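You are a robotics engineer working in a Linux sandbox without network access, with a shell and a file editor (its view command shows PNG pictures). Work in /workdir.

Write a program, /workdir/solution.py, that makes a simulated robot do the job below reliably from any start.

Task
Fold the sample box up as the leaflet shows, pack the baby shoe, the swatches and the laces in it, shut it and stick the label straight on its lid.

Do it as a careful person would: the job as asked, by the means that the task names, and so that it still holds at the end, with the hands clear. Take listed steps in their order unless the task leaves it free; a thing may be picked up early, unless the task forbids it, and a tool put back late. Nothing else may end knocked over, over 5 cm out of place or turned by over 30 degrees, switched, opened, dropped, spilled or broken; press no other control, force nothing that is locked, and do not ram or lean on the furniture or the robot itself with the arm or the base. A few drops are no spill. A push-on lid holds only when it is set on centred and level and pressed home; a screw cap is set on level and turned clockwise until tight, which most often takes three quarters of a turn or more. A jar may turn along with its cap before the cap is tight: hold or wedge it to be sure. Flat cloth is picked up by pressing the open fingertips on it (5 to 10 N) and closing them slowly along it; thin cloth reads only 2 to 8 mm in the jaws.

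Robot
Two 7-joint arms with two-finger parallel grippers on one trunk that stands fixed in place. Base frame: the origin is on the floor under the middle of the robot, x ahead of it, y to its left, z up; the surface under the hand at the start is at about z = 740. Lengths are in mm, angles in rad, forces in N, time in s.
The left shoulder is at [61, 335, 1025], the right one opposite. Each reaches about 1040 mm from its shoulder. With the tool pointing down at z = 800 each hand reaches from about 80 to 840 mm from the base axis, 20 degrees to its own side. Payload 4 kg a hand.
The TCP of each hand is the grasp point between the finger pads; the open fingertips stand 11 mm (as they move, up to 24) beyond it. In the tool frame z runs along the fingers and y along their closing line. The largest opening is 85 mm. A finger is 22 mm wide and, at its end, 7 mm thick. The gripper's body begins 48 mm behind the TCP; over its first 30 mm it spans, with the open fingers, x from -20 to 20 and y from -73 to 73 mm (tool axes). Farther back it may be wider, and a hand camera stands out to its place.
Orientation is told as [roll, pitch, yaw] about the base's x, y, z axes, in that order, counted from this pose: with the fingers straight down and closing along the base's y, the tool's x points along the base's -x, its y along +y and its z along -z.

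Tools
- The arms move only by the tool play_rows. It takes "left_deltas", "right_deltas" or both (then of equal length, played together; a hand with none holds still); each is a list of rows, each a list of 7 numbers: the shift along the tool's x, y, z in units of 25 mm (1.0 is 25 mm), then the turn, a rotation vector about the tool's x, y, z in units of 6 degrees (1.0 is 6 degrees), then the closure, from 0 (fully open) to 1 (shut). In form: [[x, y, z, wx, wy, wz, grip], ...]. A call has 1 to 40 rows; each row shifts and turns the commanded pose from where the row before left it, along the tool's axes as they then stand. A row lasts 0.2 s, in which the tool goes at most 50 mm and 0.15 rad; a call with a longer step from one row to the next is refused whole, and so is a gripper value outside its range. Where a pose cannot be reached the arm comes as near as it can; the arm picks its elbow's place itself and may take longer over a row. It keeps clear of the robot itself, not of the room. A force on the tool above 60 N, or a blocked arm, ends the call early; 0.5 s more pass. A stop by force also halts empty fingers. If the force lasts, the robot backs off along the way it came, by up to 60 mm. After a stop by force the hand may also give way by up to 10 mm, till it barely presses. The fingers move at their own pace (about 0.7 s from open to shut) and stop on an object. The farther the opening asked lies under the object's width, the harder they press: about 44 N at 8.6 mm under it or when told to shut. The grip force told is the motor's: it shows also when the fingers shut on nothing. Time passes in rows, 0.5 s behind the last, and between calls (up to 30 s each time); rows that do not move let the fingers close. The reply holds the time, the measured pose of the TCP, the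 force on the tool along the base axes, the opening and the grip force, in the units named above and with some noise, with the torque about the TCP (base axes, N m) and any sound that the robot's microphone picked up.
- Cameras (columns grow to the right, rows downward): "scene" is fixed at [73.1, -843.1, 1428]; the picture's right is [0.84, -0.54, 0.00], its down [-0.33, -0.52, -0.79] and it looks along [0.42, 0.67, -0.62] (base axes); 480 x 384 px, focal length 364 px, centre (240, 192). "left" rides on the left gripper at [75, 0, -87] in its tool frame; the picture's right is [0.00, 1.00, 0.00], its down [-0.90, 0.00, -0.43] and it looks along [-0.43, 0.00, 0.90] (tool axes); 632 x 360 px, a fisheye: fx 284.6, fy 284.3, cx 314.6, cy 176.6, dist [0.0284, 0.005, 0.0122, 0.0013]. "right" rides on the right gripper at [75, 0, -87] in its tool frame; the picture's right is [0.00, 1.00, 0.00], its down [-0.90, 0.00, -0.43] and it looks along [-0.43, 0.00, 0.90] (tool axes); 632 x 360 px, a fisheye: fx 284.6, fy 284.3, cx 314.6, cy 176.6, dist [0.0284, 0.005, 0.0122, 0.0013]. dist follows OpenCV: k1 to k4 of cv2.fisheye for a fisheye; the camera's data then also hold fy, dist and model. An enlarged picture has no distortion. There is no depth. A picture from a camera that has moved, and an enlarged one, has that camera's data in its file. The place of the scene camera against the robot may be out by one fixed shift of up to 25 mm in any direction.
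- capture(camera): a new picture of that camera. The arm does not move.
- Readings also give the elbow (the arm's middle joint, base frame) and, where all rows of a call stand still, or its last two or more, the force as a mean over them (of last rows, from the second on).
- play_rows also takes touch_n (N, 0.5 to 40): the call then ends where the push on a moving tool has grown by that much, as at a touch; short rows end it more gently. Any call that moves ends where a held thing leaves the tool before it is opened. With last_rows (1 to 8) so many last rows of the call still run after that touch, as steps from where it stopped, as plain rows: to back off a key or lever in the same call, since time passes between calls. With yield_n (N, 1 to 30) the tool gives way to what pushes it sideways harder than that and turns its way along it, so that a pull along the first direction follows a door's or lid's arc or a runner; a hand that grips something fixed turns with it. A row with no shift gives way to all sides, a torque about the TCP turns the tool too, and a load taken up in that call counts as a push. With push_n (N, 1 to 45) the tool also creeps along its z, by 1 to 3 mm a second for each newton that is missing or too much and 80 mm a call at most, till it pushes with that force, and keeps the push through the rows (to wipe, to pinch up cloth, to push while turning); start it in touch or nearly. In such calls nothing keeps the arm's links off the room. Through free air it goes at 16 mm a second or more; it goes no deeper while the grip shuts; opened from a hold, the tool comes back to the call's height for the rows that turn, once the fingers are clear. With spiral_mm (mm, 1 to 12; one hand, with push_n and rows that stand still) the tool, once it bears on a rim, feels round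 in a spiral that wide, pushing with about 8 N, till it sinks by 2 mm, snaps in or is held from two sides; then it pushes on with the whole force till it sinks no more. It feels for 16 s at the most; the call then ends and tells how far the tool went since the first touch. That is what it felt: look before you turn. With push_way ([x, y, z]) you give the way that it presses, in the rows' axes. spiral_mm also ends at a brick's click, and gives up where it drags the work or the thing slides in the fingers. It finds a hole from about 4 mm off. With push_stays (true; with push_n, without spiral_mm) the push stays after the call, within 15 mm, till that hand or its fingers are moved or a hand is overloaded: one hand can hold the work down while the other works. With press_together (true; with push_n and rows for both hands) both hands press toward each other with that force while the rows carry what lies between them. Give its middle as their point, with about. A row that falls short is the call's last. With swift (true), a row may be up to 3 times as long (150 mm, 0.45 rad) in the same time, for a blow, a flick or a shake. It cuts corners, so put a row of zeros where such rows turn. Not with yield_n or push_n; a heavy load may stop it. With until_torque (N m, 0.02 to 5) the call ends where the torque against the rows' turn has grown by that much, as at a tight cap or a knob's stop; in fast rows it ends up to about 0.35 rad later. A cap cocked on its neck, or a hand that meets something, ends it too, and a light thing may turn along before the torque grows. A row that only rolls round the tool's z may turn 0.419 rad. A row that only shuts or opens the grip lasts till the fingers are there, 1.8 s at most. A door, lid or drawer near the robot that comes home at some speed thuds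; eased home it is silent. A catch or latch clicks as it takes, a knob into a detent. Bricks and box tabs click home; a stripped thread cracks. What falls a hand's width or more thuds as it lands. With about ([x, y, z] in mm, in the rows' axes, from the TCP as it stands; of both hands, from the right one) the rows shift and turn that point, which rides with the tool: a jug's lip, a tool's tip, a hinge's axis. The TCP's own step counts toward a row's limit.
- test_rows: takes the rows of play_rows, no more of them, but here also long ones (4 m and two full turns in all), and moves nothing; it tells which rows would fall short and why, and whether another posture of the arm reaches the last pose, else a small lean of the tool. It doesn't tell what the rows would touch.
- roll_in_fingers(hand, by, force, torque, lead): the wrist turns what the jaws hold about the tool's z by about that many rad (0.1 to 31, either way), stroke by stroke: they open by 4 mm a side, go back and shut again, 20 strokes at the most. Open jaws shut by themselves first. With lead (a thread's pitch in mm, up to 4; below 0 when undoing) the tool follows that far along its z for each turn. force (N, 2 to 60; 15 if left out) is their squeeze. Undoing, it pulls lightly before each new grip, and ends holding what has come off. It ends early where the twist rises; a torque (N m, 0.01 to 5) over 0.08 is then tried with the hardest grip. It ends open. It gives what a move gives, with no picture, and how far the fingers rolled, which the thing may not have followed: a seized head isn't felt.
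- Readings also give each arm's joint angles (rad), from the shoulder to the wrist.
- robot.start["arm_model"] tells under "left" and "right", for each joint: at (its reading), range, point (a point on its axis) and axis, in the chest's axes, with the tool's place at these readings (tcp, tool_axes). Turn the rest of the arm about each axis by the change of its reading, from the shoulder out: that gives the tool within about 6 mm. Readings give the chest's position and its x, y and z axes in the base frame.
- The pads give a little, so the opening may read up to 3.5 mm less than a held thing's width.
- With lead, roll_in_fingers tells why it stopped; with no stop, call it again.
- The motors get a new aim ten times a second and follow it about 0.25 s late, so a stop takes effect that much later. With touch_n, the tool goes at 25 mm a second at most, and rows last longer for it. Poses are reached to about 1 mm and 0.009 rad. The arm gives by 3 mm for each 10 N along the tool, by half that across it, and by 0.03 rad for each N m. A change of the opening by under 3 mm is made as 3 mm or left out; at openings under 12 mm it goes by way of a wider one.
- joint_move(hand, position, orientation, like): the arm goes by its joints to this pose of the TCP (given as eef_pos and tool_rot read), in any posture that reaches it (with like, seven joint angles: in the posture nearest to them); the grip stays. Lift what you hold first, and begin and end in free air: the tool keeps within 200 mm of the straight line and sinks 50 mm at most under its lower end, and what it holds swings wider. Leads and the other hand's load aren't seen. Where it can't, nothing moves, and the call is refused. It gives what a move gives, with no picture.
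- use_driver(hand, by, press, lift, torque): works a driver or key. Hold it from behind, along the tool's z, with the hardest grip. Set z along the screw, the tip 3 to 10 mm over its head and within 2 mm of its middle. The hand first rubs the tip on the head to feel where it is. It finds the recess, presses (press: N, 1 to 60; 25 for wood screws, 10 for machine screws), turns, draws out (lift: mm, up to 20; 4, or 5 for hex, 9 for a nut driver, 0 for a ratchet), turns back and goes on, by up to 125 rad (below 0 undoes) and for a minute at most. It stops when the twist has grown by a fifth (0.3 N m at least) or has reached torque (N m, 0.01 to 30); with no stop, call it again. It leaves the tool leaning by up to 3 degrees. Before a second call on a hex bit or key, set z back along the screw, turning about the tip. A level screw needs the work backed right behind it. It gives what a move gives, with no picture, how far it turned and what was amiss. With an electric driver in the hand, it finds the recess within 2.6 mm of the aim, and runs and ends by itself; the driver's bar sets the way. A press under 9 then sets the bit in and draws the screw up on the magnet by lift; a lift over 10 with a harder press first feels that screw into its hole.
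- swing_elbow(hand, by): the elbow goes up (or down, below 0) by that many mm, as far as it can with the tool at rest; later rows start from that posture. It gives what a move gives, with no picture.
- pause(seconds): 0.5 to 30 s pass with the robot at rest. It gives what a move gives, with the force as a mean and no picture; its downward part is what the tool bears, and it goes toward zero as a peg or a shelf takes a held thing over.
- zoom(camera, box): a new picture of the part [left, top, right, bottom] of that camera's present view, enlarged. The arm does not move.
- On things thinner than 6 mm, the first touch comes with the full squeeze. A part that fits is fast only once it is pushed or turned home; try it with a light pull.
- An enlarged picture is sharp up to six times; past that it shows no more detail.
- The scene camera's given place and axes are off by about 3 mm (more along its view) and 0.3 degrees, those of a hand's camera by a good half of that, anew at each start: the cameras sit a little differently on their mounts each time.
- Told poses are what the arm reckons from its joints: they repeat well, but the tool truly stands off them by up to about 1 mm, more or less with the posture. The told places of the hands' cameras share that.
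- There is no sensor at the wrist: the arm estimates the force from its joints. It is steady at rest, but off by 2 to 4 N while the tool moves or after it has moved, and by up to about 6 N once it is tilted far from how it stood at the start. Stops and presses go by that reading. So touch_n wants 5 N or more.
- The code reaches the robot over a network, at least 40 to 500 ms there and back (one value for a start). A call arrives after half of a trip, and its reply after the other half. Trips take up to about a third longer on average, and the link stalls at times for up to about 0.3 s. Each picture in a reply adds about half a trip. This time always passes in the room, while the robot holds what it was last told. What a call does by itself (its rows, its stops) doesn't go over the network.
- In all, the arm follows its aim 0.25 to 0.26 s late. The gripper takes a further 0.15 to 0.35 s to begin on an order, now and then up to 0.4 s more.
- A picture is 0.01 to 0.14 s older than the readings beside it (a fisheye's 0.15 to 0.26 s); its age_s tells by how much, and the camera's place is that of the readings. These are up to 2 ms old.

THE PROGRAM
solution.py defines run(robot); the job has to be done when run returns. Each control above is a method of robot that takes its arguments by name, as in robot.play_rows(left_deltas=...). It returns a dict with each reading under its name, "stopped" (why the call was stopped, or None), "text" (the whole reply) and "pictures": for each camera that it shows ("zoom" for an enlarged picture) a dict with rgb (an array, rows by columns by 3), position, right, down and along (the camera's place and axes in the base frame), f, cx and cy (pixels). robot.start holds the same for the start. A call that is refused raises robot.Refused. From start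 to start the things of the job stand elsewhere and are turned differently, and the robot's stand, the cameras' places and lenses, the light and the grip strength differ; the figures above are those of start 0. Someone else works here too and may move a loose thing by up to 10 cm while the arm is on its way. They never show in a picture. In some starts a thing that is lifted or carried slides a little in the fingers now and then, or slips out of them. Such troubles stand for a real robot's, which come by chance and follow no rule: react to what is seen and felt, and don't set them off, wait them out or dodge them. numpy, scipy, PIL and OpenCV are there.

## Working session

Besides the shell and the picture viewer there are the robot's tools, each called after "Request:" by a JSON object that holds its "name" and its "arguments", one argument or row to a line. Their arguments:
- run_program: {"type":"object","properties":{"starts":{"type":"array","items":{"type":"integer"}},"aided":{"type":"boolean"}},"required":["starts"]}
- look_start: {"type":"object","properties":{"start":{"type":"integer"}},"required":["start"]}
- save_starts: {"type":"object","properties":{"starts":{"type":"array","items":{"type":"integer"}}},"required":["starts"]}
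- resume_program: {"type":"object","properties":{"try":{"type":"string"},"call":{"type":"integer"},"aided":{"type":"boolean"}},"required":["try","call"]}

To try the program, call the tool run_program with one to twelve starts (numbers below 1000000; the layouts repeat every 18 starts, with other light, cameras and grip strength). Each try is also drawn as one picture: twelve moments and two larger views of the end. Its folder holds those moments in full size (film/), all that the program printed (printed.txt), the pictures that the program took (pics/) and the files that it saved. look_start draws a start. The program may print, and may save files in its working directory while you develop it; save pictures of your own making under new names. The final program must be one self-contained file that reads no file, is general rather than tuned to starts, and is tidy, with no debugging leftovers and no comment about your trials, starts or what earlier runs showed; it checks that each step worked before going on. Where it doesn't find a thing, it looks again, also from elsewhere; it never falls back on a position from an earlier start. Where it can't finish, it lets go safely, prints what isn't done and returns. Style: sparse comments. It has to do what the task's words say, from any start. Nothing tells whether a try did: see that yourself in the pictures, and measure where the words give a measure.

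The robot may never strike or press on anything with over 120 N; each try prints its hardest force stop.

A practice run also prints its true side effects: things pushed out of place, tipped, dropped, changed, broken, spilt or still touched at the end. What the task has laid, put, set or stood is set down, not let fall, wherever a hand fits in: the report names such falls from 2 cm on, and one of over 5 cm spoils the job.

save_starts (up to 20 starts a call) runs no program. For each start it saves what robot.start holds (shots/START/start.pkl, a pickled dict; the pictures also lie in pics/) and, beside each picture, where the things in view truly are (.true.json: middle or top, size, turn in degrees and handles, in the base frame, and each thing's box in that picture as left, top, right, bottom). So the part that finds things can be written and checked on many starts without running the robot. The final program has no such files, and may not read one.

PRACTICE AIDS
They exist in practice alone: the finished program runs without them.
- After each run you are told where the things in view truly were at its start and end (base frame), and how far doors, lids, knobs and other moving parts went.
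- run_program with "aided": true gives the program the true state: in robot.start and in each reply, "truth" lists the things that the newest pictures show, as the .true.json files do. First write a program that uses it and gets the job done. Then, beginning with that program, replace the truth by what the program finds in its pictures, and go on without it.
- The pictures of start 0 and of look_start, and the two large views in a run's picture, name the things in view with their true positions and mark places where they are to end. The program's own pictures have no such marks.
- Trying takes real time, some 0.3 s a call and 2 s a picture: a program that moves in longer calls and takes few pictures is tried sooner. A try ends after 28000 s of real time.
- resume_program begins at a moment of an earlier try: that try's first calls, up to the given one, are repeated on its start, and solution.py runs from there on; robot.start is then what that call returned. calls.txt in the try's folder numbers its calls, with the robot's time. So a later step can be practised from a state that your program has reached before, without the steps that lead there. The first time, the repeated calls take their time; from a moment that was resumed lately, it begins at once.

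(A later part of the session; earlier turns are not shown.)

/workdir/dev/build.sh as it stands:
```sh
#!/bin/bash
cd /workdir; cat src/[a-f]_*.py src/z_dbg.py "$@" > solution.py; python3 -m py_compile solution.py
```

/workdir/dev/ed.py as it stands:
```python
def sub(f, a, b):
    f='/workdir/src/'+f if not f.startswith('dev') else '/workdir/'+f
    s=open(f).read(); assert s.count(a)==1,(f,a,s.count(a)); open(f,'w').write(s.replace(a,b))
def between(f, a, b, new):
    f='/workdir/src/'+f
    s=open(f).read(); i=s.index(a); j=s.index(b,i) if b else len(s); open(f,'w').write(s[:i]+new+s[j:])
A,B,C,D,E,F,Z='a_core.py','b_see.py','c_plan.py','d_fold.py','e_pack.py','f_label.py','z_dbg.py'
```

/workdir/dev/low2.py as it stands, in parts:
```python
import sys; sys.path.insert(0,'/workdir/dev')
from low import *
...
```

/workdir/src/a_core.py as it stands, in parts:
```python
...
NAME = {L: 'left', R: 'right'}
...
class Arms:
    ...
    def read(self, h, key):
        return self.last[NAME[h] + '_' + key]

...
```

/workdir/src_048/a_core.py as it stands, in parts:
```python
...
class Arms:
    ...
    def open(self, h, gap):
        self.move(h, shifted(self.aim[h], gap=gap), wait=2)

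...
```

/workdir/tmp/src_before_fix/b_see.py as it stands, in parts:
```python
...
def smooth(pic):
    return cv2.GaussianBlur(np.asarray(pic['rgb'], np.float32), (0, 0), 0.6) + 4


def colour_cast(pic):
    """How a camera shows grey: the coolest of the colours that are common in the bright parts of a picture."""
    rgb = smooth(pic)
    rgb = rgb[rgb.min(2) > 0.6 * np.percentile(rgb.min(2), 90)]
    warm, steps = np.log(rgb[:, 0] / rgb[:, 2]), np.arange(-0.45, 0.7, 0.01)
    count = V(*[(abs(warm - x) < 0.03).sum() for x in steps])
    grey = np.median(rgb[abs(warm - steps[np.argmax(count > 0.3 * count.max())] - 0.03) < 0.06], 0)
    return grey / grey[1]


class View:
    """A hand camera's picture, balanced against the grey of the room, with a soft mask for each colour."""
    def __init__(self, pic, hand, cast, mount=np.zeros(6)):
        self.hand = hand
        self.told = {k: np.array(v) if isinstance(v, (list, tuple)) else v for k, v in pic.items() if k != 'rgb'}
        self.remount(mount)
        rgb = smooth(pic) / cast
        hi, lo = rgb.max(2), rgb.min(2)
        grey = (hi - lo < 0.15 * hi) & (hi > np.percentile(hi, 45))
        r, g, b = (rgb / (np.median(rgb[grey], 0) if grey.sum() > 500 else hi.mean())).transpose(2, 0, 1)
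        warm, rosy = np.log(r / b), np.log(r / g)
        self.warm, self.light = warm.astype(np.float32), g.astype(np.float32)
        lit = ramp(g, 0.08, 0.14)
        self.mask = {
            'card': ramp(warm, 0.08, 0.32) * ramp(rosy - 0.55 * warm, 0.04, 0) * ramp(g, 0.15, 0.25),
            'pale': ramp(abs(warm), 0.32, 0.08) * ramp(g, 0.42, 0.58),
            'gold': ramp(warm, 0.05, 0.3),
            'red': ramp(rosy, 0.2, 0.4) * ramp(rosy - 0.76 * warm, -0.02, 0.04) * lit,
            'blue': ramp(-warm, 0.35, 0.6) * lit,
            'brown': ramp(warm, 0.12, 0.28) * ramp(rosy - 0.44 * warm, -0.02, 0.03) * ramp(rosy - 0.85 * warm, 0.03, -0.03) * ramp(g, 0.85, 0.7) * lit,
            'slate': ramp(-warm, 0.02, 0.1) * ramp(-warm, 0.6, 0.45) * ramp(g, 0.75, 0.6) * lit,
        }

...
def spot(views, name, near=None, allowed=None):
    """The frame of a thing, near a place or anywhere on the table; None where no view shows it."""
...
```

View /workdir/tmp/a.png

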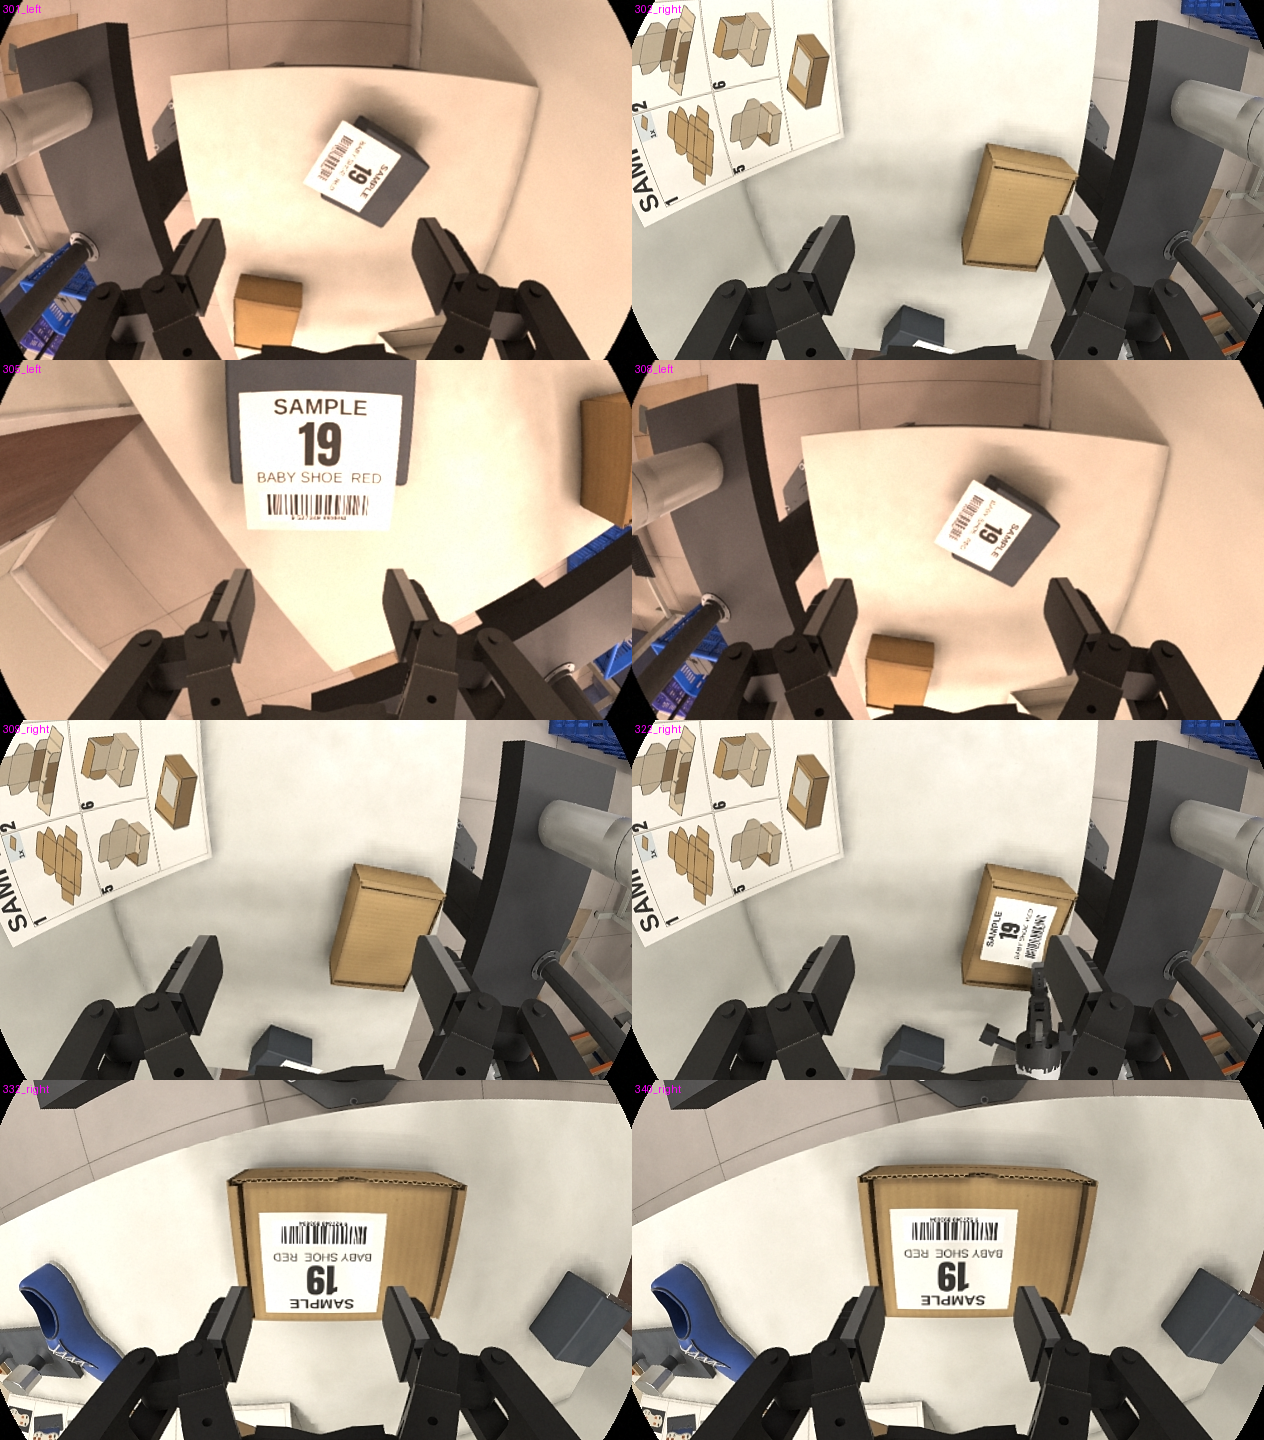

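View /workdir/tmp/leaf.png

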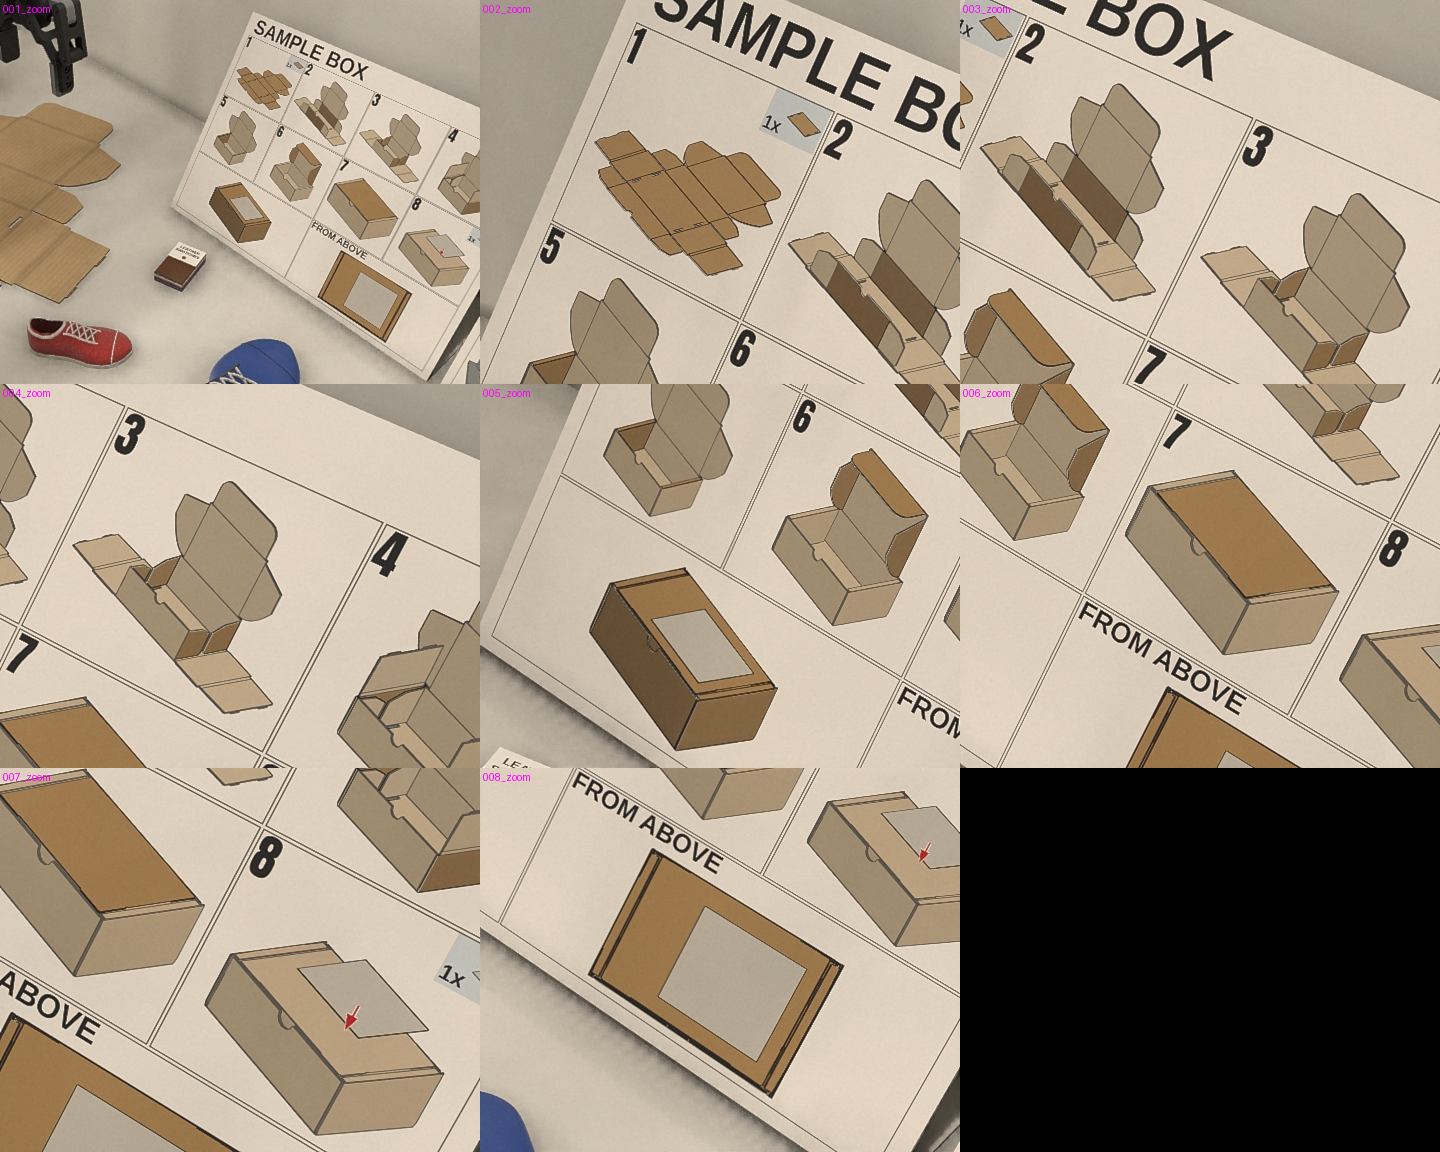

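```bash
cd /workdir; grep -n -E 'label|survey|pinch |laid|peeled|up t' runs/078_start450/log.txt | cut -c1-200; echo; for d in runs/078_start* runs/072_start*; do echo $(basename $d) $(grep 'spot label' $d/log.txt | awk '{print $3}'); done
```

```text
7:   spot label 0.62 (464.0,125.0,2.0) T(548,233,-30)
8:   survey 6 280.00 (514.4,-90.1,5.7) [-1.6, -0.2, -0.3, -0.0, 0.1, -0.2] [-1.4, 0.3, 2.6, -0.2, -0.0, -0.0] 
14:peeled t46 r[-82.0 -31.1 67.7] d[2 0 -3] f[-5 -3 5] e68 j12,34,-22|17,42,51 box-1,-2,-1/0 F80
33:peeled t155 r[-0.7 -173.6 63.1] d[-1 1 -2] f[-1 -3 5] e167 j-35,42,-53|46,49,135 box-3,3,0/0 RT6 RI83
54:peeled t261 l[-2.2 173.4 62.4] d[1 -0 -2] f[-1 2 7] e116 j16,47,-36|32,55,118 box-1,-4,-0/0 LBe96 LT7 LI81
121:   spot label 0.32 (460.0,167.9,-60.0) T(548,233,-30)
122:   spot label 0.71 (548.4,234.6,-30.0) T(548,233,-30)
123:   spot label 0.48 (547.8,232.6,-30.0) T(548,233,-30)
124:   spot label 0.72 (548.4,234.6,-30.0) T(548,233,-30)
125:pinch 75 t629 l[-41.5 38.1 75.2] d[-0 -0 -0] f[0 0 2] e76 j-36,88,-24|-37,105,47 box52,-399,19/0
126:peeled t634 l[-41.6 35.9 90.7] d[-0 -0 1] f[2 -0 -1] e79 j-35,71,-22|-31,89,53 box52,-399,19/0
127:up t637 l[-41.6 38.4 185.0] d[-0 -0 0] f[2 0 -2] e87 j-38,76,-26|-40,105,42 box52,-399,19/0
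129:laid t651 l[-41.3 32.7 94.1] d[-1 -0 0] f[1 -0 1] e209 j-4,64,-46|-141,33,111 box-8,21,-1/0
136:   label (396.9,-160.2,-10.8) (395.6,-138.7,-10.6) T(396,-160,-11)

078_start409 0.91 0.67
078_start432 0.89 0.66
078_start433 0.95 0.65
078_start439 0.95 0.65
078_start440 0.93 0.73
078_start441 0.85 0.65
078_start442 0.95 0.66
078_start443 0.96 0.70
078_start444 0.95 0.68
078_start450 0.62 0.32 0.71 0.48 0.72
072_start427 0.90 0.67
072_start428 0.85 0.67
072_start429 0.95 0.65
072_start430 0.93 0.67
072_start431 0.86 0.64
072_start432 0.89
072_start433 0.95 0.64
072_start434 0.95 0.66
072_start435 0.89 0.66
072_start436 0.95 0.69
072_start437 0.96 0.68
072_start438 0.89 0.68
```

```bash
cd /workdir; ls runs/078_start450/pics | grep png | head -10; ls dev; cat > dev/lab450.py <<'PY'
import sys,json,glob,os
sys.path.insert(0,'/workdir')
import numpy as np, cv2
from PIL import Image
src=''.join(open(f).read() for f in sorted(glob.glob('/workdir/src/[a-f]_*.py')))
exec(src)
def note(*a): print(a[:3], *[(x.o[:2].round(),x.yaw) for x in a if isinstance(x,Frame)])
def load(p):
    j=json.load(open(p[:-4]+'.json')); j['rgb']=np.array(Image.open(p).convert('RGB')); return j
d=sys.argv[1]
ps=sorted(glob.glob(d+'/pics/*_left.png'))+sorted(glob.glob(d+'/pics/*_right.png'))
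cast={h:colour_cast(load(d+'/pics/000_%s.png'%NAME[h])) for h in NAME}
print(cast)
rows=[]
for n in sys.argv[2:]:
    p=d+'/pics/'+n+'.png'; h=L if 'left' in n else R
    pic=load(p); v=View(pic,h,cast[h])
    spot([v],'label')
    m=np.dstack([v.mask['card'],v.mask['pale']*0.5,v.mask['slate']])*255
    rows.append(np.hstack([pic['rgb'],m.astype(np.uint8)]))
Image.fromarray(np.vstack(rows)).save('/workdir/tmp/a.png')
PY
head -c 600 runs/078_start450/pics/000_left.json
```

```text
000_left.png
000_right.png
000_scene.png
004_left.png
005_right.png
009_left.png
010_right.png
015_left.png
016_right.png
021_right.png
aid.py
base.py
build.sh
cam.py
core.py
dbg.py
dry.py
e1.py
e10.py
e11.py
e12.py
e13.py
e14.py
e15.py
e16.py
e17.py
e2.py
e3.py
e4.py
e5.py
e6.py
e7.py
e8.py
e9.py
ears.py
ed.py
eye.py
eye_old.py
fake.py
final.py
fk2.py
fk3.py
fold.py
kin.py
label.py
land.py
lay.py
light.py
low.py
low2.py
mk.sh
mont.py
off.py
ops.py
p1.py
pack.py
plan.py
r1.py
r2.py
r3.py
r4.py
r5.py
r6.py
r7.py
sum.sh
t_373.py
t_420.py
t_el.py
t_peel.py
t_pic.py
t_tab.py
tools.py
v1.py
v2.py
v3.py
v4.py
v5.py
v6.py
v7.py
wb.py
wb2.py
x1.py
{"position": [448.8, 142.9, 1111.0], "right": [-0.0001, 1.0, -0.0003], "down": [0.903, 0.0002, 0.4297], "along": [0.4297, -0.0002, -0.903], "f": 284.6, "cx": 314.6, "cy": 176.6, "fy": 284.3, "dist": [0.0284, 0.005, 0.0122, 0.0013], "model": "fisheye", "age_s": 0.198}
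```

```bash
cd /workdir; python3 dev/lab450.py runs/078_start450 000_left 004_left 009_left 305_left; cat dev/light.py | head -60
```

```text
{1: array([1.1559675, 1.       , 0.8552643], dtype=float32), -1: array([1.0330325, 1.       , 0.9254254], dtype=float32)}
('spot', 'label', 0.7594398260116577) (array([548., 233.]), -32.0)
('spot', 'label', 0.6229280829429626) (array([549., 234.]), -30.0)
('spot', 'label', 0.5622760057449341) (array([548., 228.]), -30.0)
('spot', 'label', 0.48449820280075073) (array([188.,   1.]), 0.0)
import sys,pickle,glob,json,importlib.util,numpy as np,cv2
from multiprocessing import Pool
sp=importlib.util.spec_from_file_location('sol','/workdir/solution.py'); m=importlib.util.module_from_spec(sp); sp.loader.exec_module(m)
def one(n):
    s=pickle.load(open('/workdir/shots/%d/start.pkl'%n,'rb')); R=[]
    for h,cam in m.NAME.items():
        pic=s['pictures'][cam]; c=m.colour_cast(pic); v=m.View(pic,h,c); rgb=np.asarray(pic['rgb'],np.float32)
        T=json.load(open('/workdir/shots/%d/pics/000_%s.true.json'%(n,cam))); T={t['name']:t for t in (T if isinstance(T,list) else T['things'])}
        tab=(v.mask['pale']>0.9)&(abs(v.light-1)<0.1); card=v.mask['card']>0.9
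        g=rgb[...,1]; noise=np.median(abs(g-cv2.GaussianBlur(g,(0,0),1.5))[tab])
        r=dict(n=n,cam=cam[0],warm=np.log(c[0]/c[2]),green=-0.5*np.log(c[0]*c[2]),table=np.median(g[tab]),clip=(rgb.max(2)>252).mean(),noise=noise,cardwarm=np.median(v.warm[card]) if card.sum()>500 else np.nan,
               cardlight=np.median(v.light[card]) if card.sum()>500 else np.nan,sharp=np.percentile(abs(cv2.Laplacian(cv2.GaussianBlur(v.light,(0,0),0.5),-1)),99.7))
        for name,k in (('baby shoe',)*2,('swatches',)*2,('laces',)*2,('label',)*2):
            if k in T:
                uv=v.pixel(np.array(T[k]['centre'],float)[None])[0]
                if 70<uv[0]<560 and 45<uv[1]<205:
                    sc=[]; m.note=lambda *a:sc.append(a[2:])
                    m.spot([v],name,m.Frame(*T[k]['centre'][:2],0)); score,F=sc[0]
                    r[name]=score; r[name+' err']=np.linalg.norm(F.o[:2]-T[k]['centre'][:2])
        R.append(r)
    return R
if __name__=='__main__':
    ns=sorted(int(d.split('/')[-1]) for d in glob.glob('/workdir/shots/*'))
    with Pool(2) as p: R=sum(p.map(one,ns),[])
    pickle.dump(R,open('/workdir/tmp/light.pkl','wb'))
    for k in ['warm','green','table','clip','noise','cardwarm','cardlight','sharp']+[a+b for a in('baby shoe','swatches','laces','label') for b in('',' err')]:
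        x=sorted((r[k],'%d%s'%(r['n'],r['cam'])) for r in R if k in r and r[k]==r[k])
        print(k,len(x),'med %.2f'%x[len(x)//2][0],'|',*['%s:%.2f'%(b,a) for a,b in x[:4]],'|',*['%s:%.2f'%(b,a) for a,b in x[-4:]])
```

View /workdir/tmp/a.png

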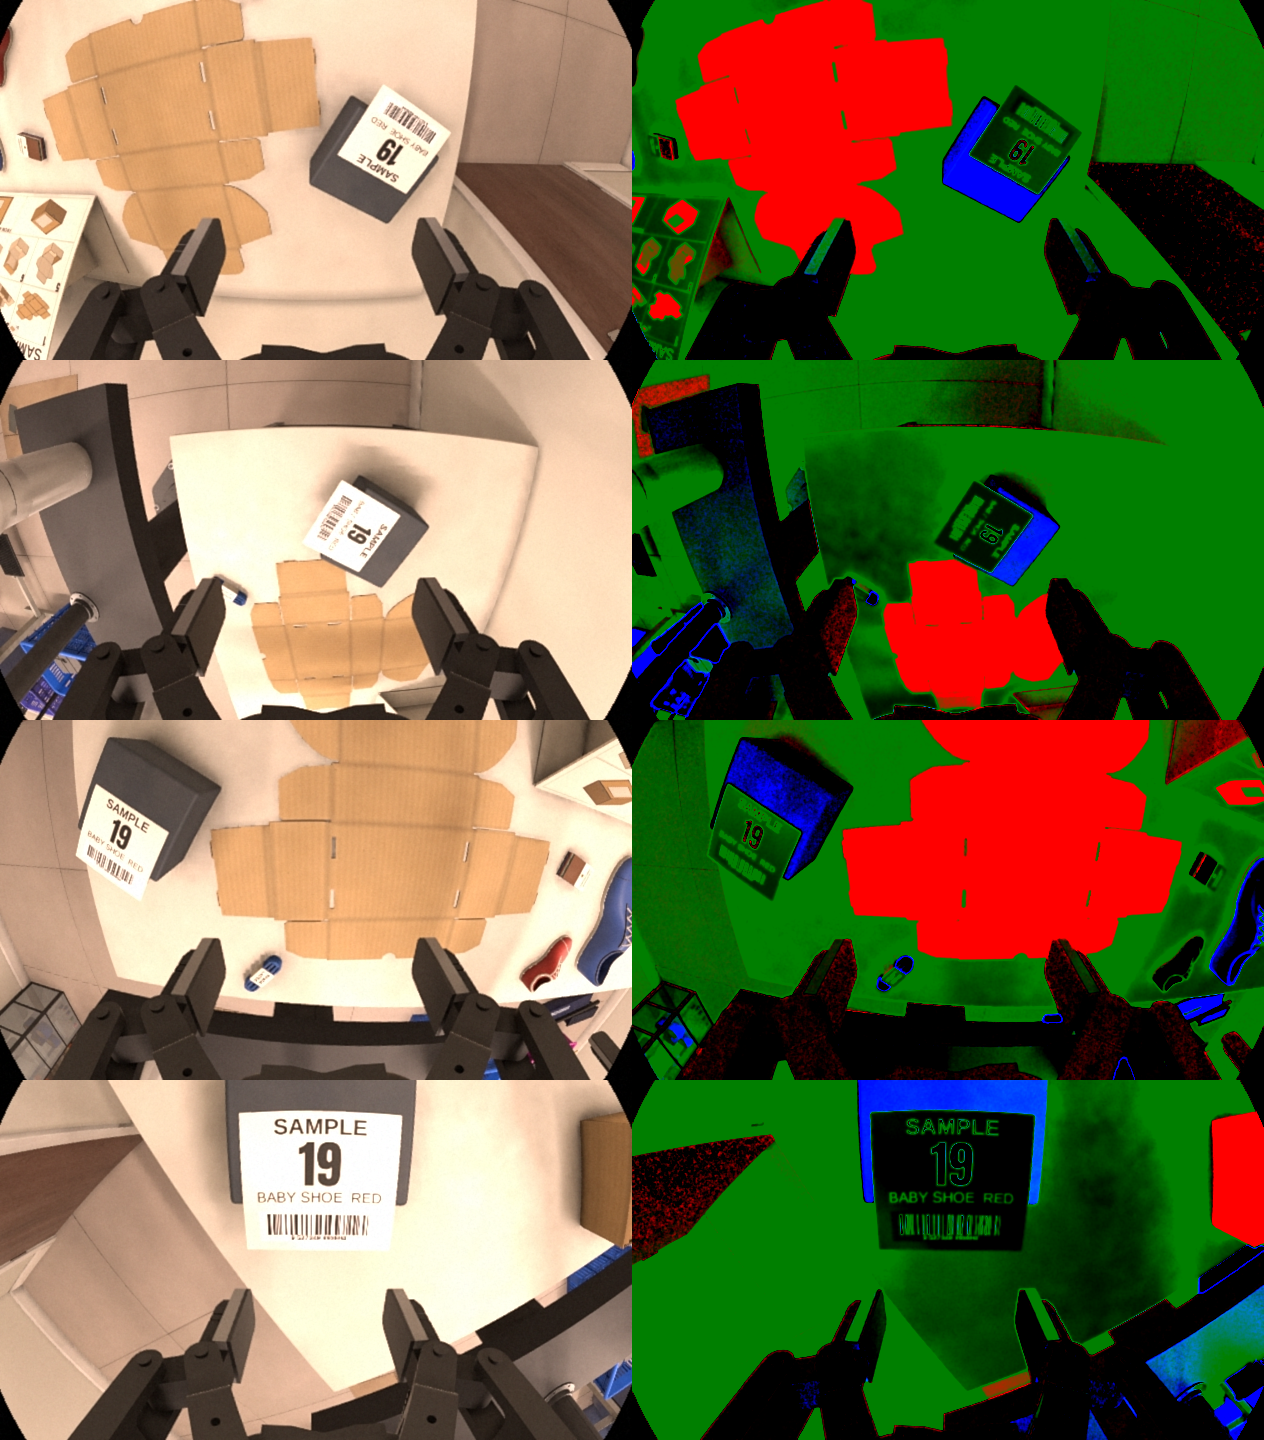

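```bash
cd /workdir; ls -d runs/*start345; d=$(ls -d runs/*start345 | tail -1); cat $d/printed.txt; ls $d/pics | grep png | tr '\n' ' '; python3 - <<'PY'
import glob,numpy as np
from PIL import Image
R=[]
for d in sorted(glob.glob('/workdir/runs/0[4-9]*_start*')):
    for c in ('left','right'):
        ps=sorted(glob.glob(d+'/pics/*_%s.png'%c))
        if len(ps)<6: continue
        x=[(np.array(Image.open(p).convert('RGB')).max(2)>252).mean() for p in ps[:40:3]]
        R.append((round(max(x),2),round(float(np.median(x)),2),d.split('/')[-1],c))
R.sort(reverse=True); print(len(R)); print(*R[:16],sep='\n')
PY
```

```text
runs/058_start345
000_left.png 000_right.png 000_scene.png 002_left.png 003_right.png 005_left.png 006_right.png 008_left.png 009_right.png 013_left.png 014_right.png 016_left.png 017_right.png 021_left.png 022_right.png 190
(np.float64(0.68), 0.66, '058_start345', 'left')
(np.float64(0.37), 0.17, '047_start10', 'right')
(np.float64(0.35), 0.29, '078_start450', 'left')
(np.float64(0.35), 0.08, '047_start13', 'right')
(np.float64(0.27), 0.02, '059_start316', 'right')
(np.float64(0.26), 0.1, '078_start450', 'right')
(np.float64(0.24), 0.05, '064_start373', 'right')
(np.float64(0.22), 0.03, '064_start417', 'right')
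(np.float64(0.2), 0.01, '059_start209', 'right')
(np.float64(0.17), 0.09, '045_start0', 'right')
(np.float64(0.17), 0.04, '064_start417', 'left')
(np.float64(0.17), 0.03, '045_start2', 'right')
(np.float64(0.15), 0.11, '047_start13', 'left')
(np.float64(0.13), 0.08, '049_start209', 'left')
(np.float64(0.13), 0.06, '059_start209', 'left')
(np.float64(0.13), 0.0, '047_start17', 'right')
```

```bash
cd /workdir; python3 - <<'PY'
import sys; sys.path.insert(0,'/workdir/dev')
from ed import *
sub(B,'''        rgb = smooth(pic) / cast
        hi, lo = rgb.max(2), rgb.min(2)
        grey = (hi - lo < 0.15 * hi) & (hi > np.percentile(hi, 45))
        r, g, b = (rgb / (np.median(rgb[grey], 0) if grey.sum() > 500 else hi.mean())).transpose(2, 0, 1)
''','''        rgb = balanced(pic, cast)
        hi, lo = rgb.max(2), rgb.min(2)
        grey = (hi - lo < 0.15 * hi) & (hi >= np.percentile(hi, 45))
        r, g, b = balanced(pic, cast * (np.median(rgb[grey], 0) if grey.sum() > 500 else hi.mean())).transpose(2, 0, 1)
''')
sub(B,'''def colour_cast(pic):''','''def balanced(pic, grey):
    """The picture in units of that grey; what is too bright for the camera stays white."""
    return np.minimum(smooth(pic) / grey, 257 / grey.max())


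def colour_cast(pic):''')
PY
python3 dev/lab450.py runs/078_start450 004_left 009_left 305_left; cp tmp/a.png tmp/b.png;  python3 dev/lab450.py runs/058_start345 000_left 005_left 008_left; python3 -c "
from PIL import Image; import numpy as np
a=np.hstack([np.array(Image.open('/workdir/tmp/%s.png'%k)) for k in 'ba']); Image.fromarray(a).resize((a.shape[1]*6//10,a.shape[0]*6//10)).save('/workdir/tmp/a.png')"
```

```text
{1: array([1.1559675, 1.       , 0.8552643], dtype=float32), -1: array([1.0330325, 1.       , 0.9254254], dtype=float32)}
('spot', 'label', 0.8045318126678467) (array([549., 234.]), -30.0)
('spot', 'label', 0.8519870042800903) (array([549., 228.]), -32.0)
('spot', 'label', 0.6364434957504272) (array([547., 232.]), -30.0)
{1: array([1.0000224 , 1.        , 0.99869055], dtype=float32), -1: array([1.0675094, 1.       , 0.90269  ], dtype=float32)}
('spot', 'label', 0.34942594170570374) (array([551., 223.]), 24.0)
('spot', 'label', 0.39877355098724365) (array([555., 226.]), 22.0)
('spot', 'label', 0.3877834975719452) (array([555., 225.]), 24.0)
```

View /workdir/tmp/a.png

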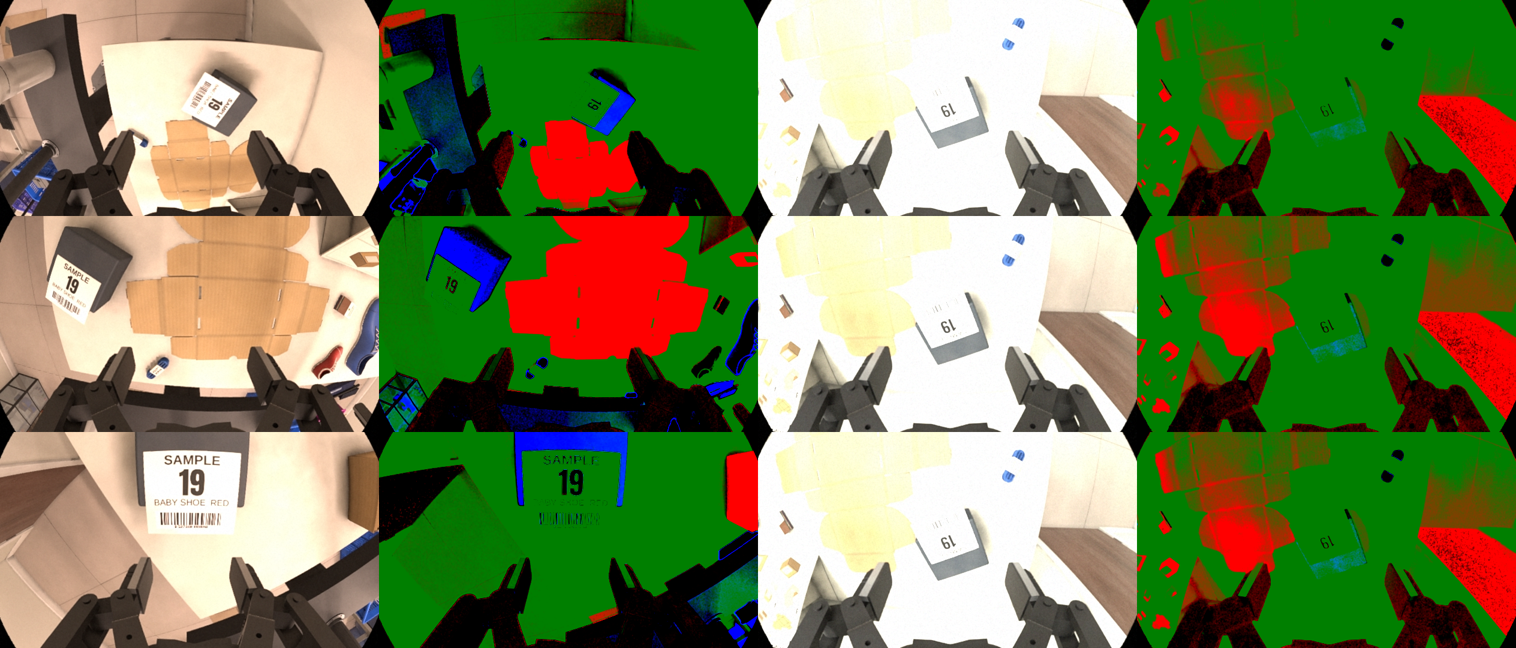

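```bash
cd /workdir; cp runs/078_start450/solution.py solution.py; (cd dev; OMP_NUM_THREADS=1 python3 light.py | tail -8); cp tmp/light.pkl tmp/light_old.pkl; dev/build.sh; echo; (cd dev; OMP_NUM_THREADS=1 python3 light.py | tail -8)
```

```text
baby shoe 58 med 0.79 | 2r:0.60 362r:0.61 385r:0.64 339r:0.64 | 30r:0.89 347r:0.89 312r:0.89 330r:0.90
baby shoe err 58 med 4.18 | 362r:1.00 15r:1.00 377r:1.00 348r:1.17 | 358r:8.43 408r:8.85 336r:9.26 12r:9.57
swatches 127 med 0.95 | 360l:0.59 414l:0.62 377l:0.63 17l:0.65 | 397r:1.11 352r:1.11 319r:1.11 389r:1.11
swatches err 127 med 2.82 | 304r:0.00 357r:0.00 367r:0.00 368r:0.00 | 352l:29.80 17l:30.08 208l:31.31 377l:32.27
laces 80 med 0.81 | 321r:0.59 387r:0.62 190r:0.64 370r:0.64 | 244l:0.85 374l:0.85 190l:0.86 322l:0.86
laces err 80 med 2.32 | 15l:0.00 312l:0.00 314l:0.00 316l:0.00 | 377l:5.51 402l:5.64 321r:5.80 361r:6.71
label 95 med 0.89 | 345l:0.36 411l:0.60 396l:0.60 339l:0.61 | 380l:0.95 405l:0.96 333l:0.96 9l:0.96
label err 95 med 2.26 | 315l:0.00 350l:0.00 379l:0.00 3l:0.00 | 357l:5.39 337l:5.66 353l:5.79 396l:10.03

baby shoe 58 med 0.79 | 2r:0.60 362r:0.61 385r:0.64 339r:0.64 | 30r:0.89 347r:0.89 312r:0.89 330r:0.90
baby shoe err 58 med 4.18 | 362r:1.00 15r:1.00 377r:1.00 348r:1.17 | 358r:8.43 408r:8.85 336r:9.26 12r:9.57
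swatches 127 med 0.95 | 360l:0.59 414l:0.62 377l:0.63 17l:0.65 | 397r:1.11 352r:1.11 319r:1.11 389r:1.11
swatches err 127 med 2.82 | 304r:0.00 357r:0.00 367r:0.00 368r:0.00 | 352l:29.80 17l:30.08 208l:31.31 377l:32.27
laces 80 med 0.81 | 321r:0.59 387r:0.62 190r:0.64 370r:0.64 | 244l:0.85 374l:0.85 190l:0.86 322l:0.86
laces err 80 med 2.32 | 15l:0.00 312l:0.00 314l:0.00 316l:0.00 | 377l:5.51 402l:5.64 321r:5.80 361r:6.71
label 95 med 0.89 | 345l:0.35 411l:0.60 396l:0.60 339l:0.61 | 380l:0.95 405l:0.96 333l:0.96 9l:0.96
label err 95 med 2.26 | 315l:0.00 350l:0.00 379l:0.00 3l:0.00 | 357l:5.39 337l:5.66 353l:5.79 396l:10.03
```

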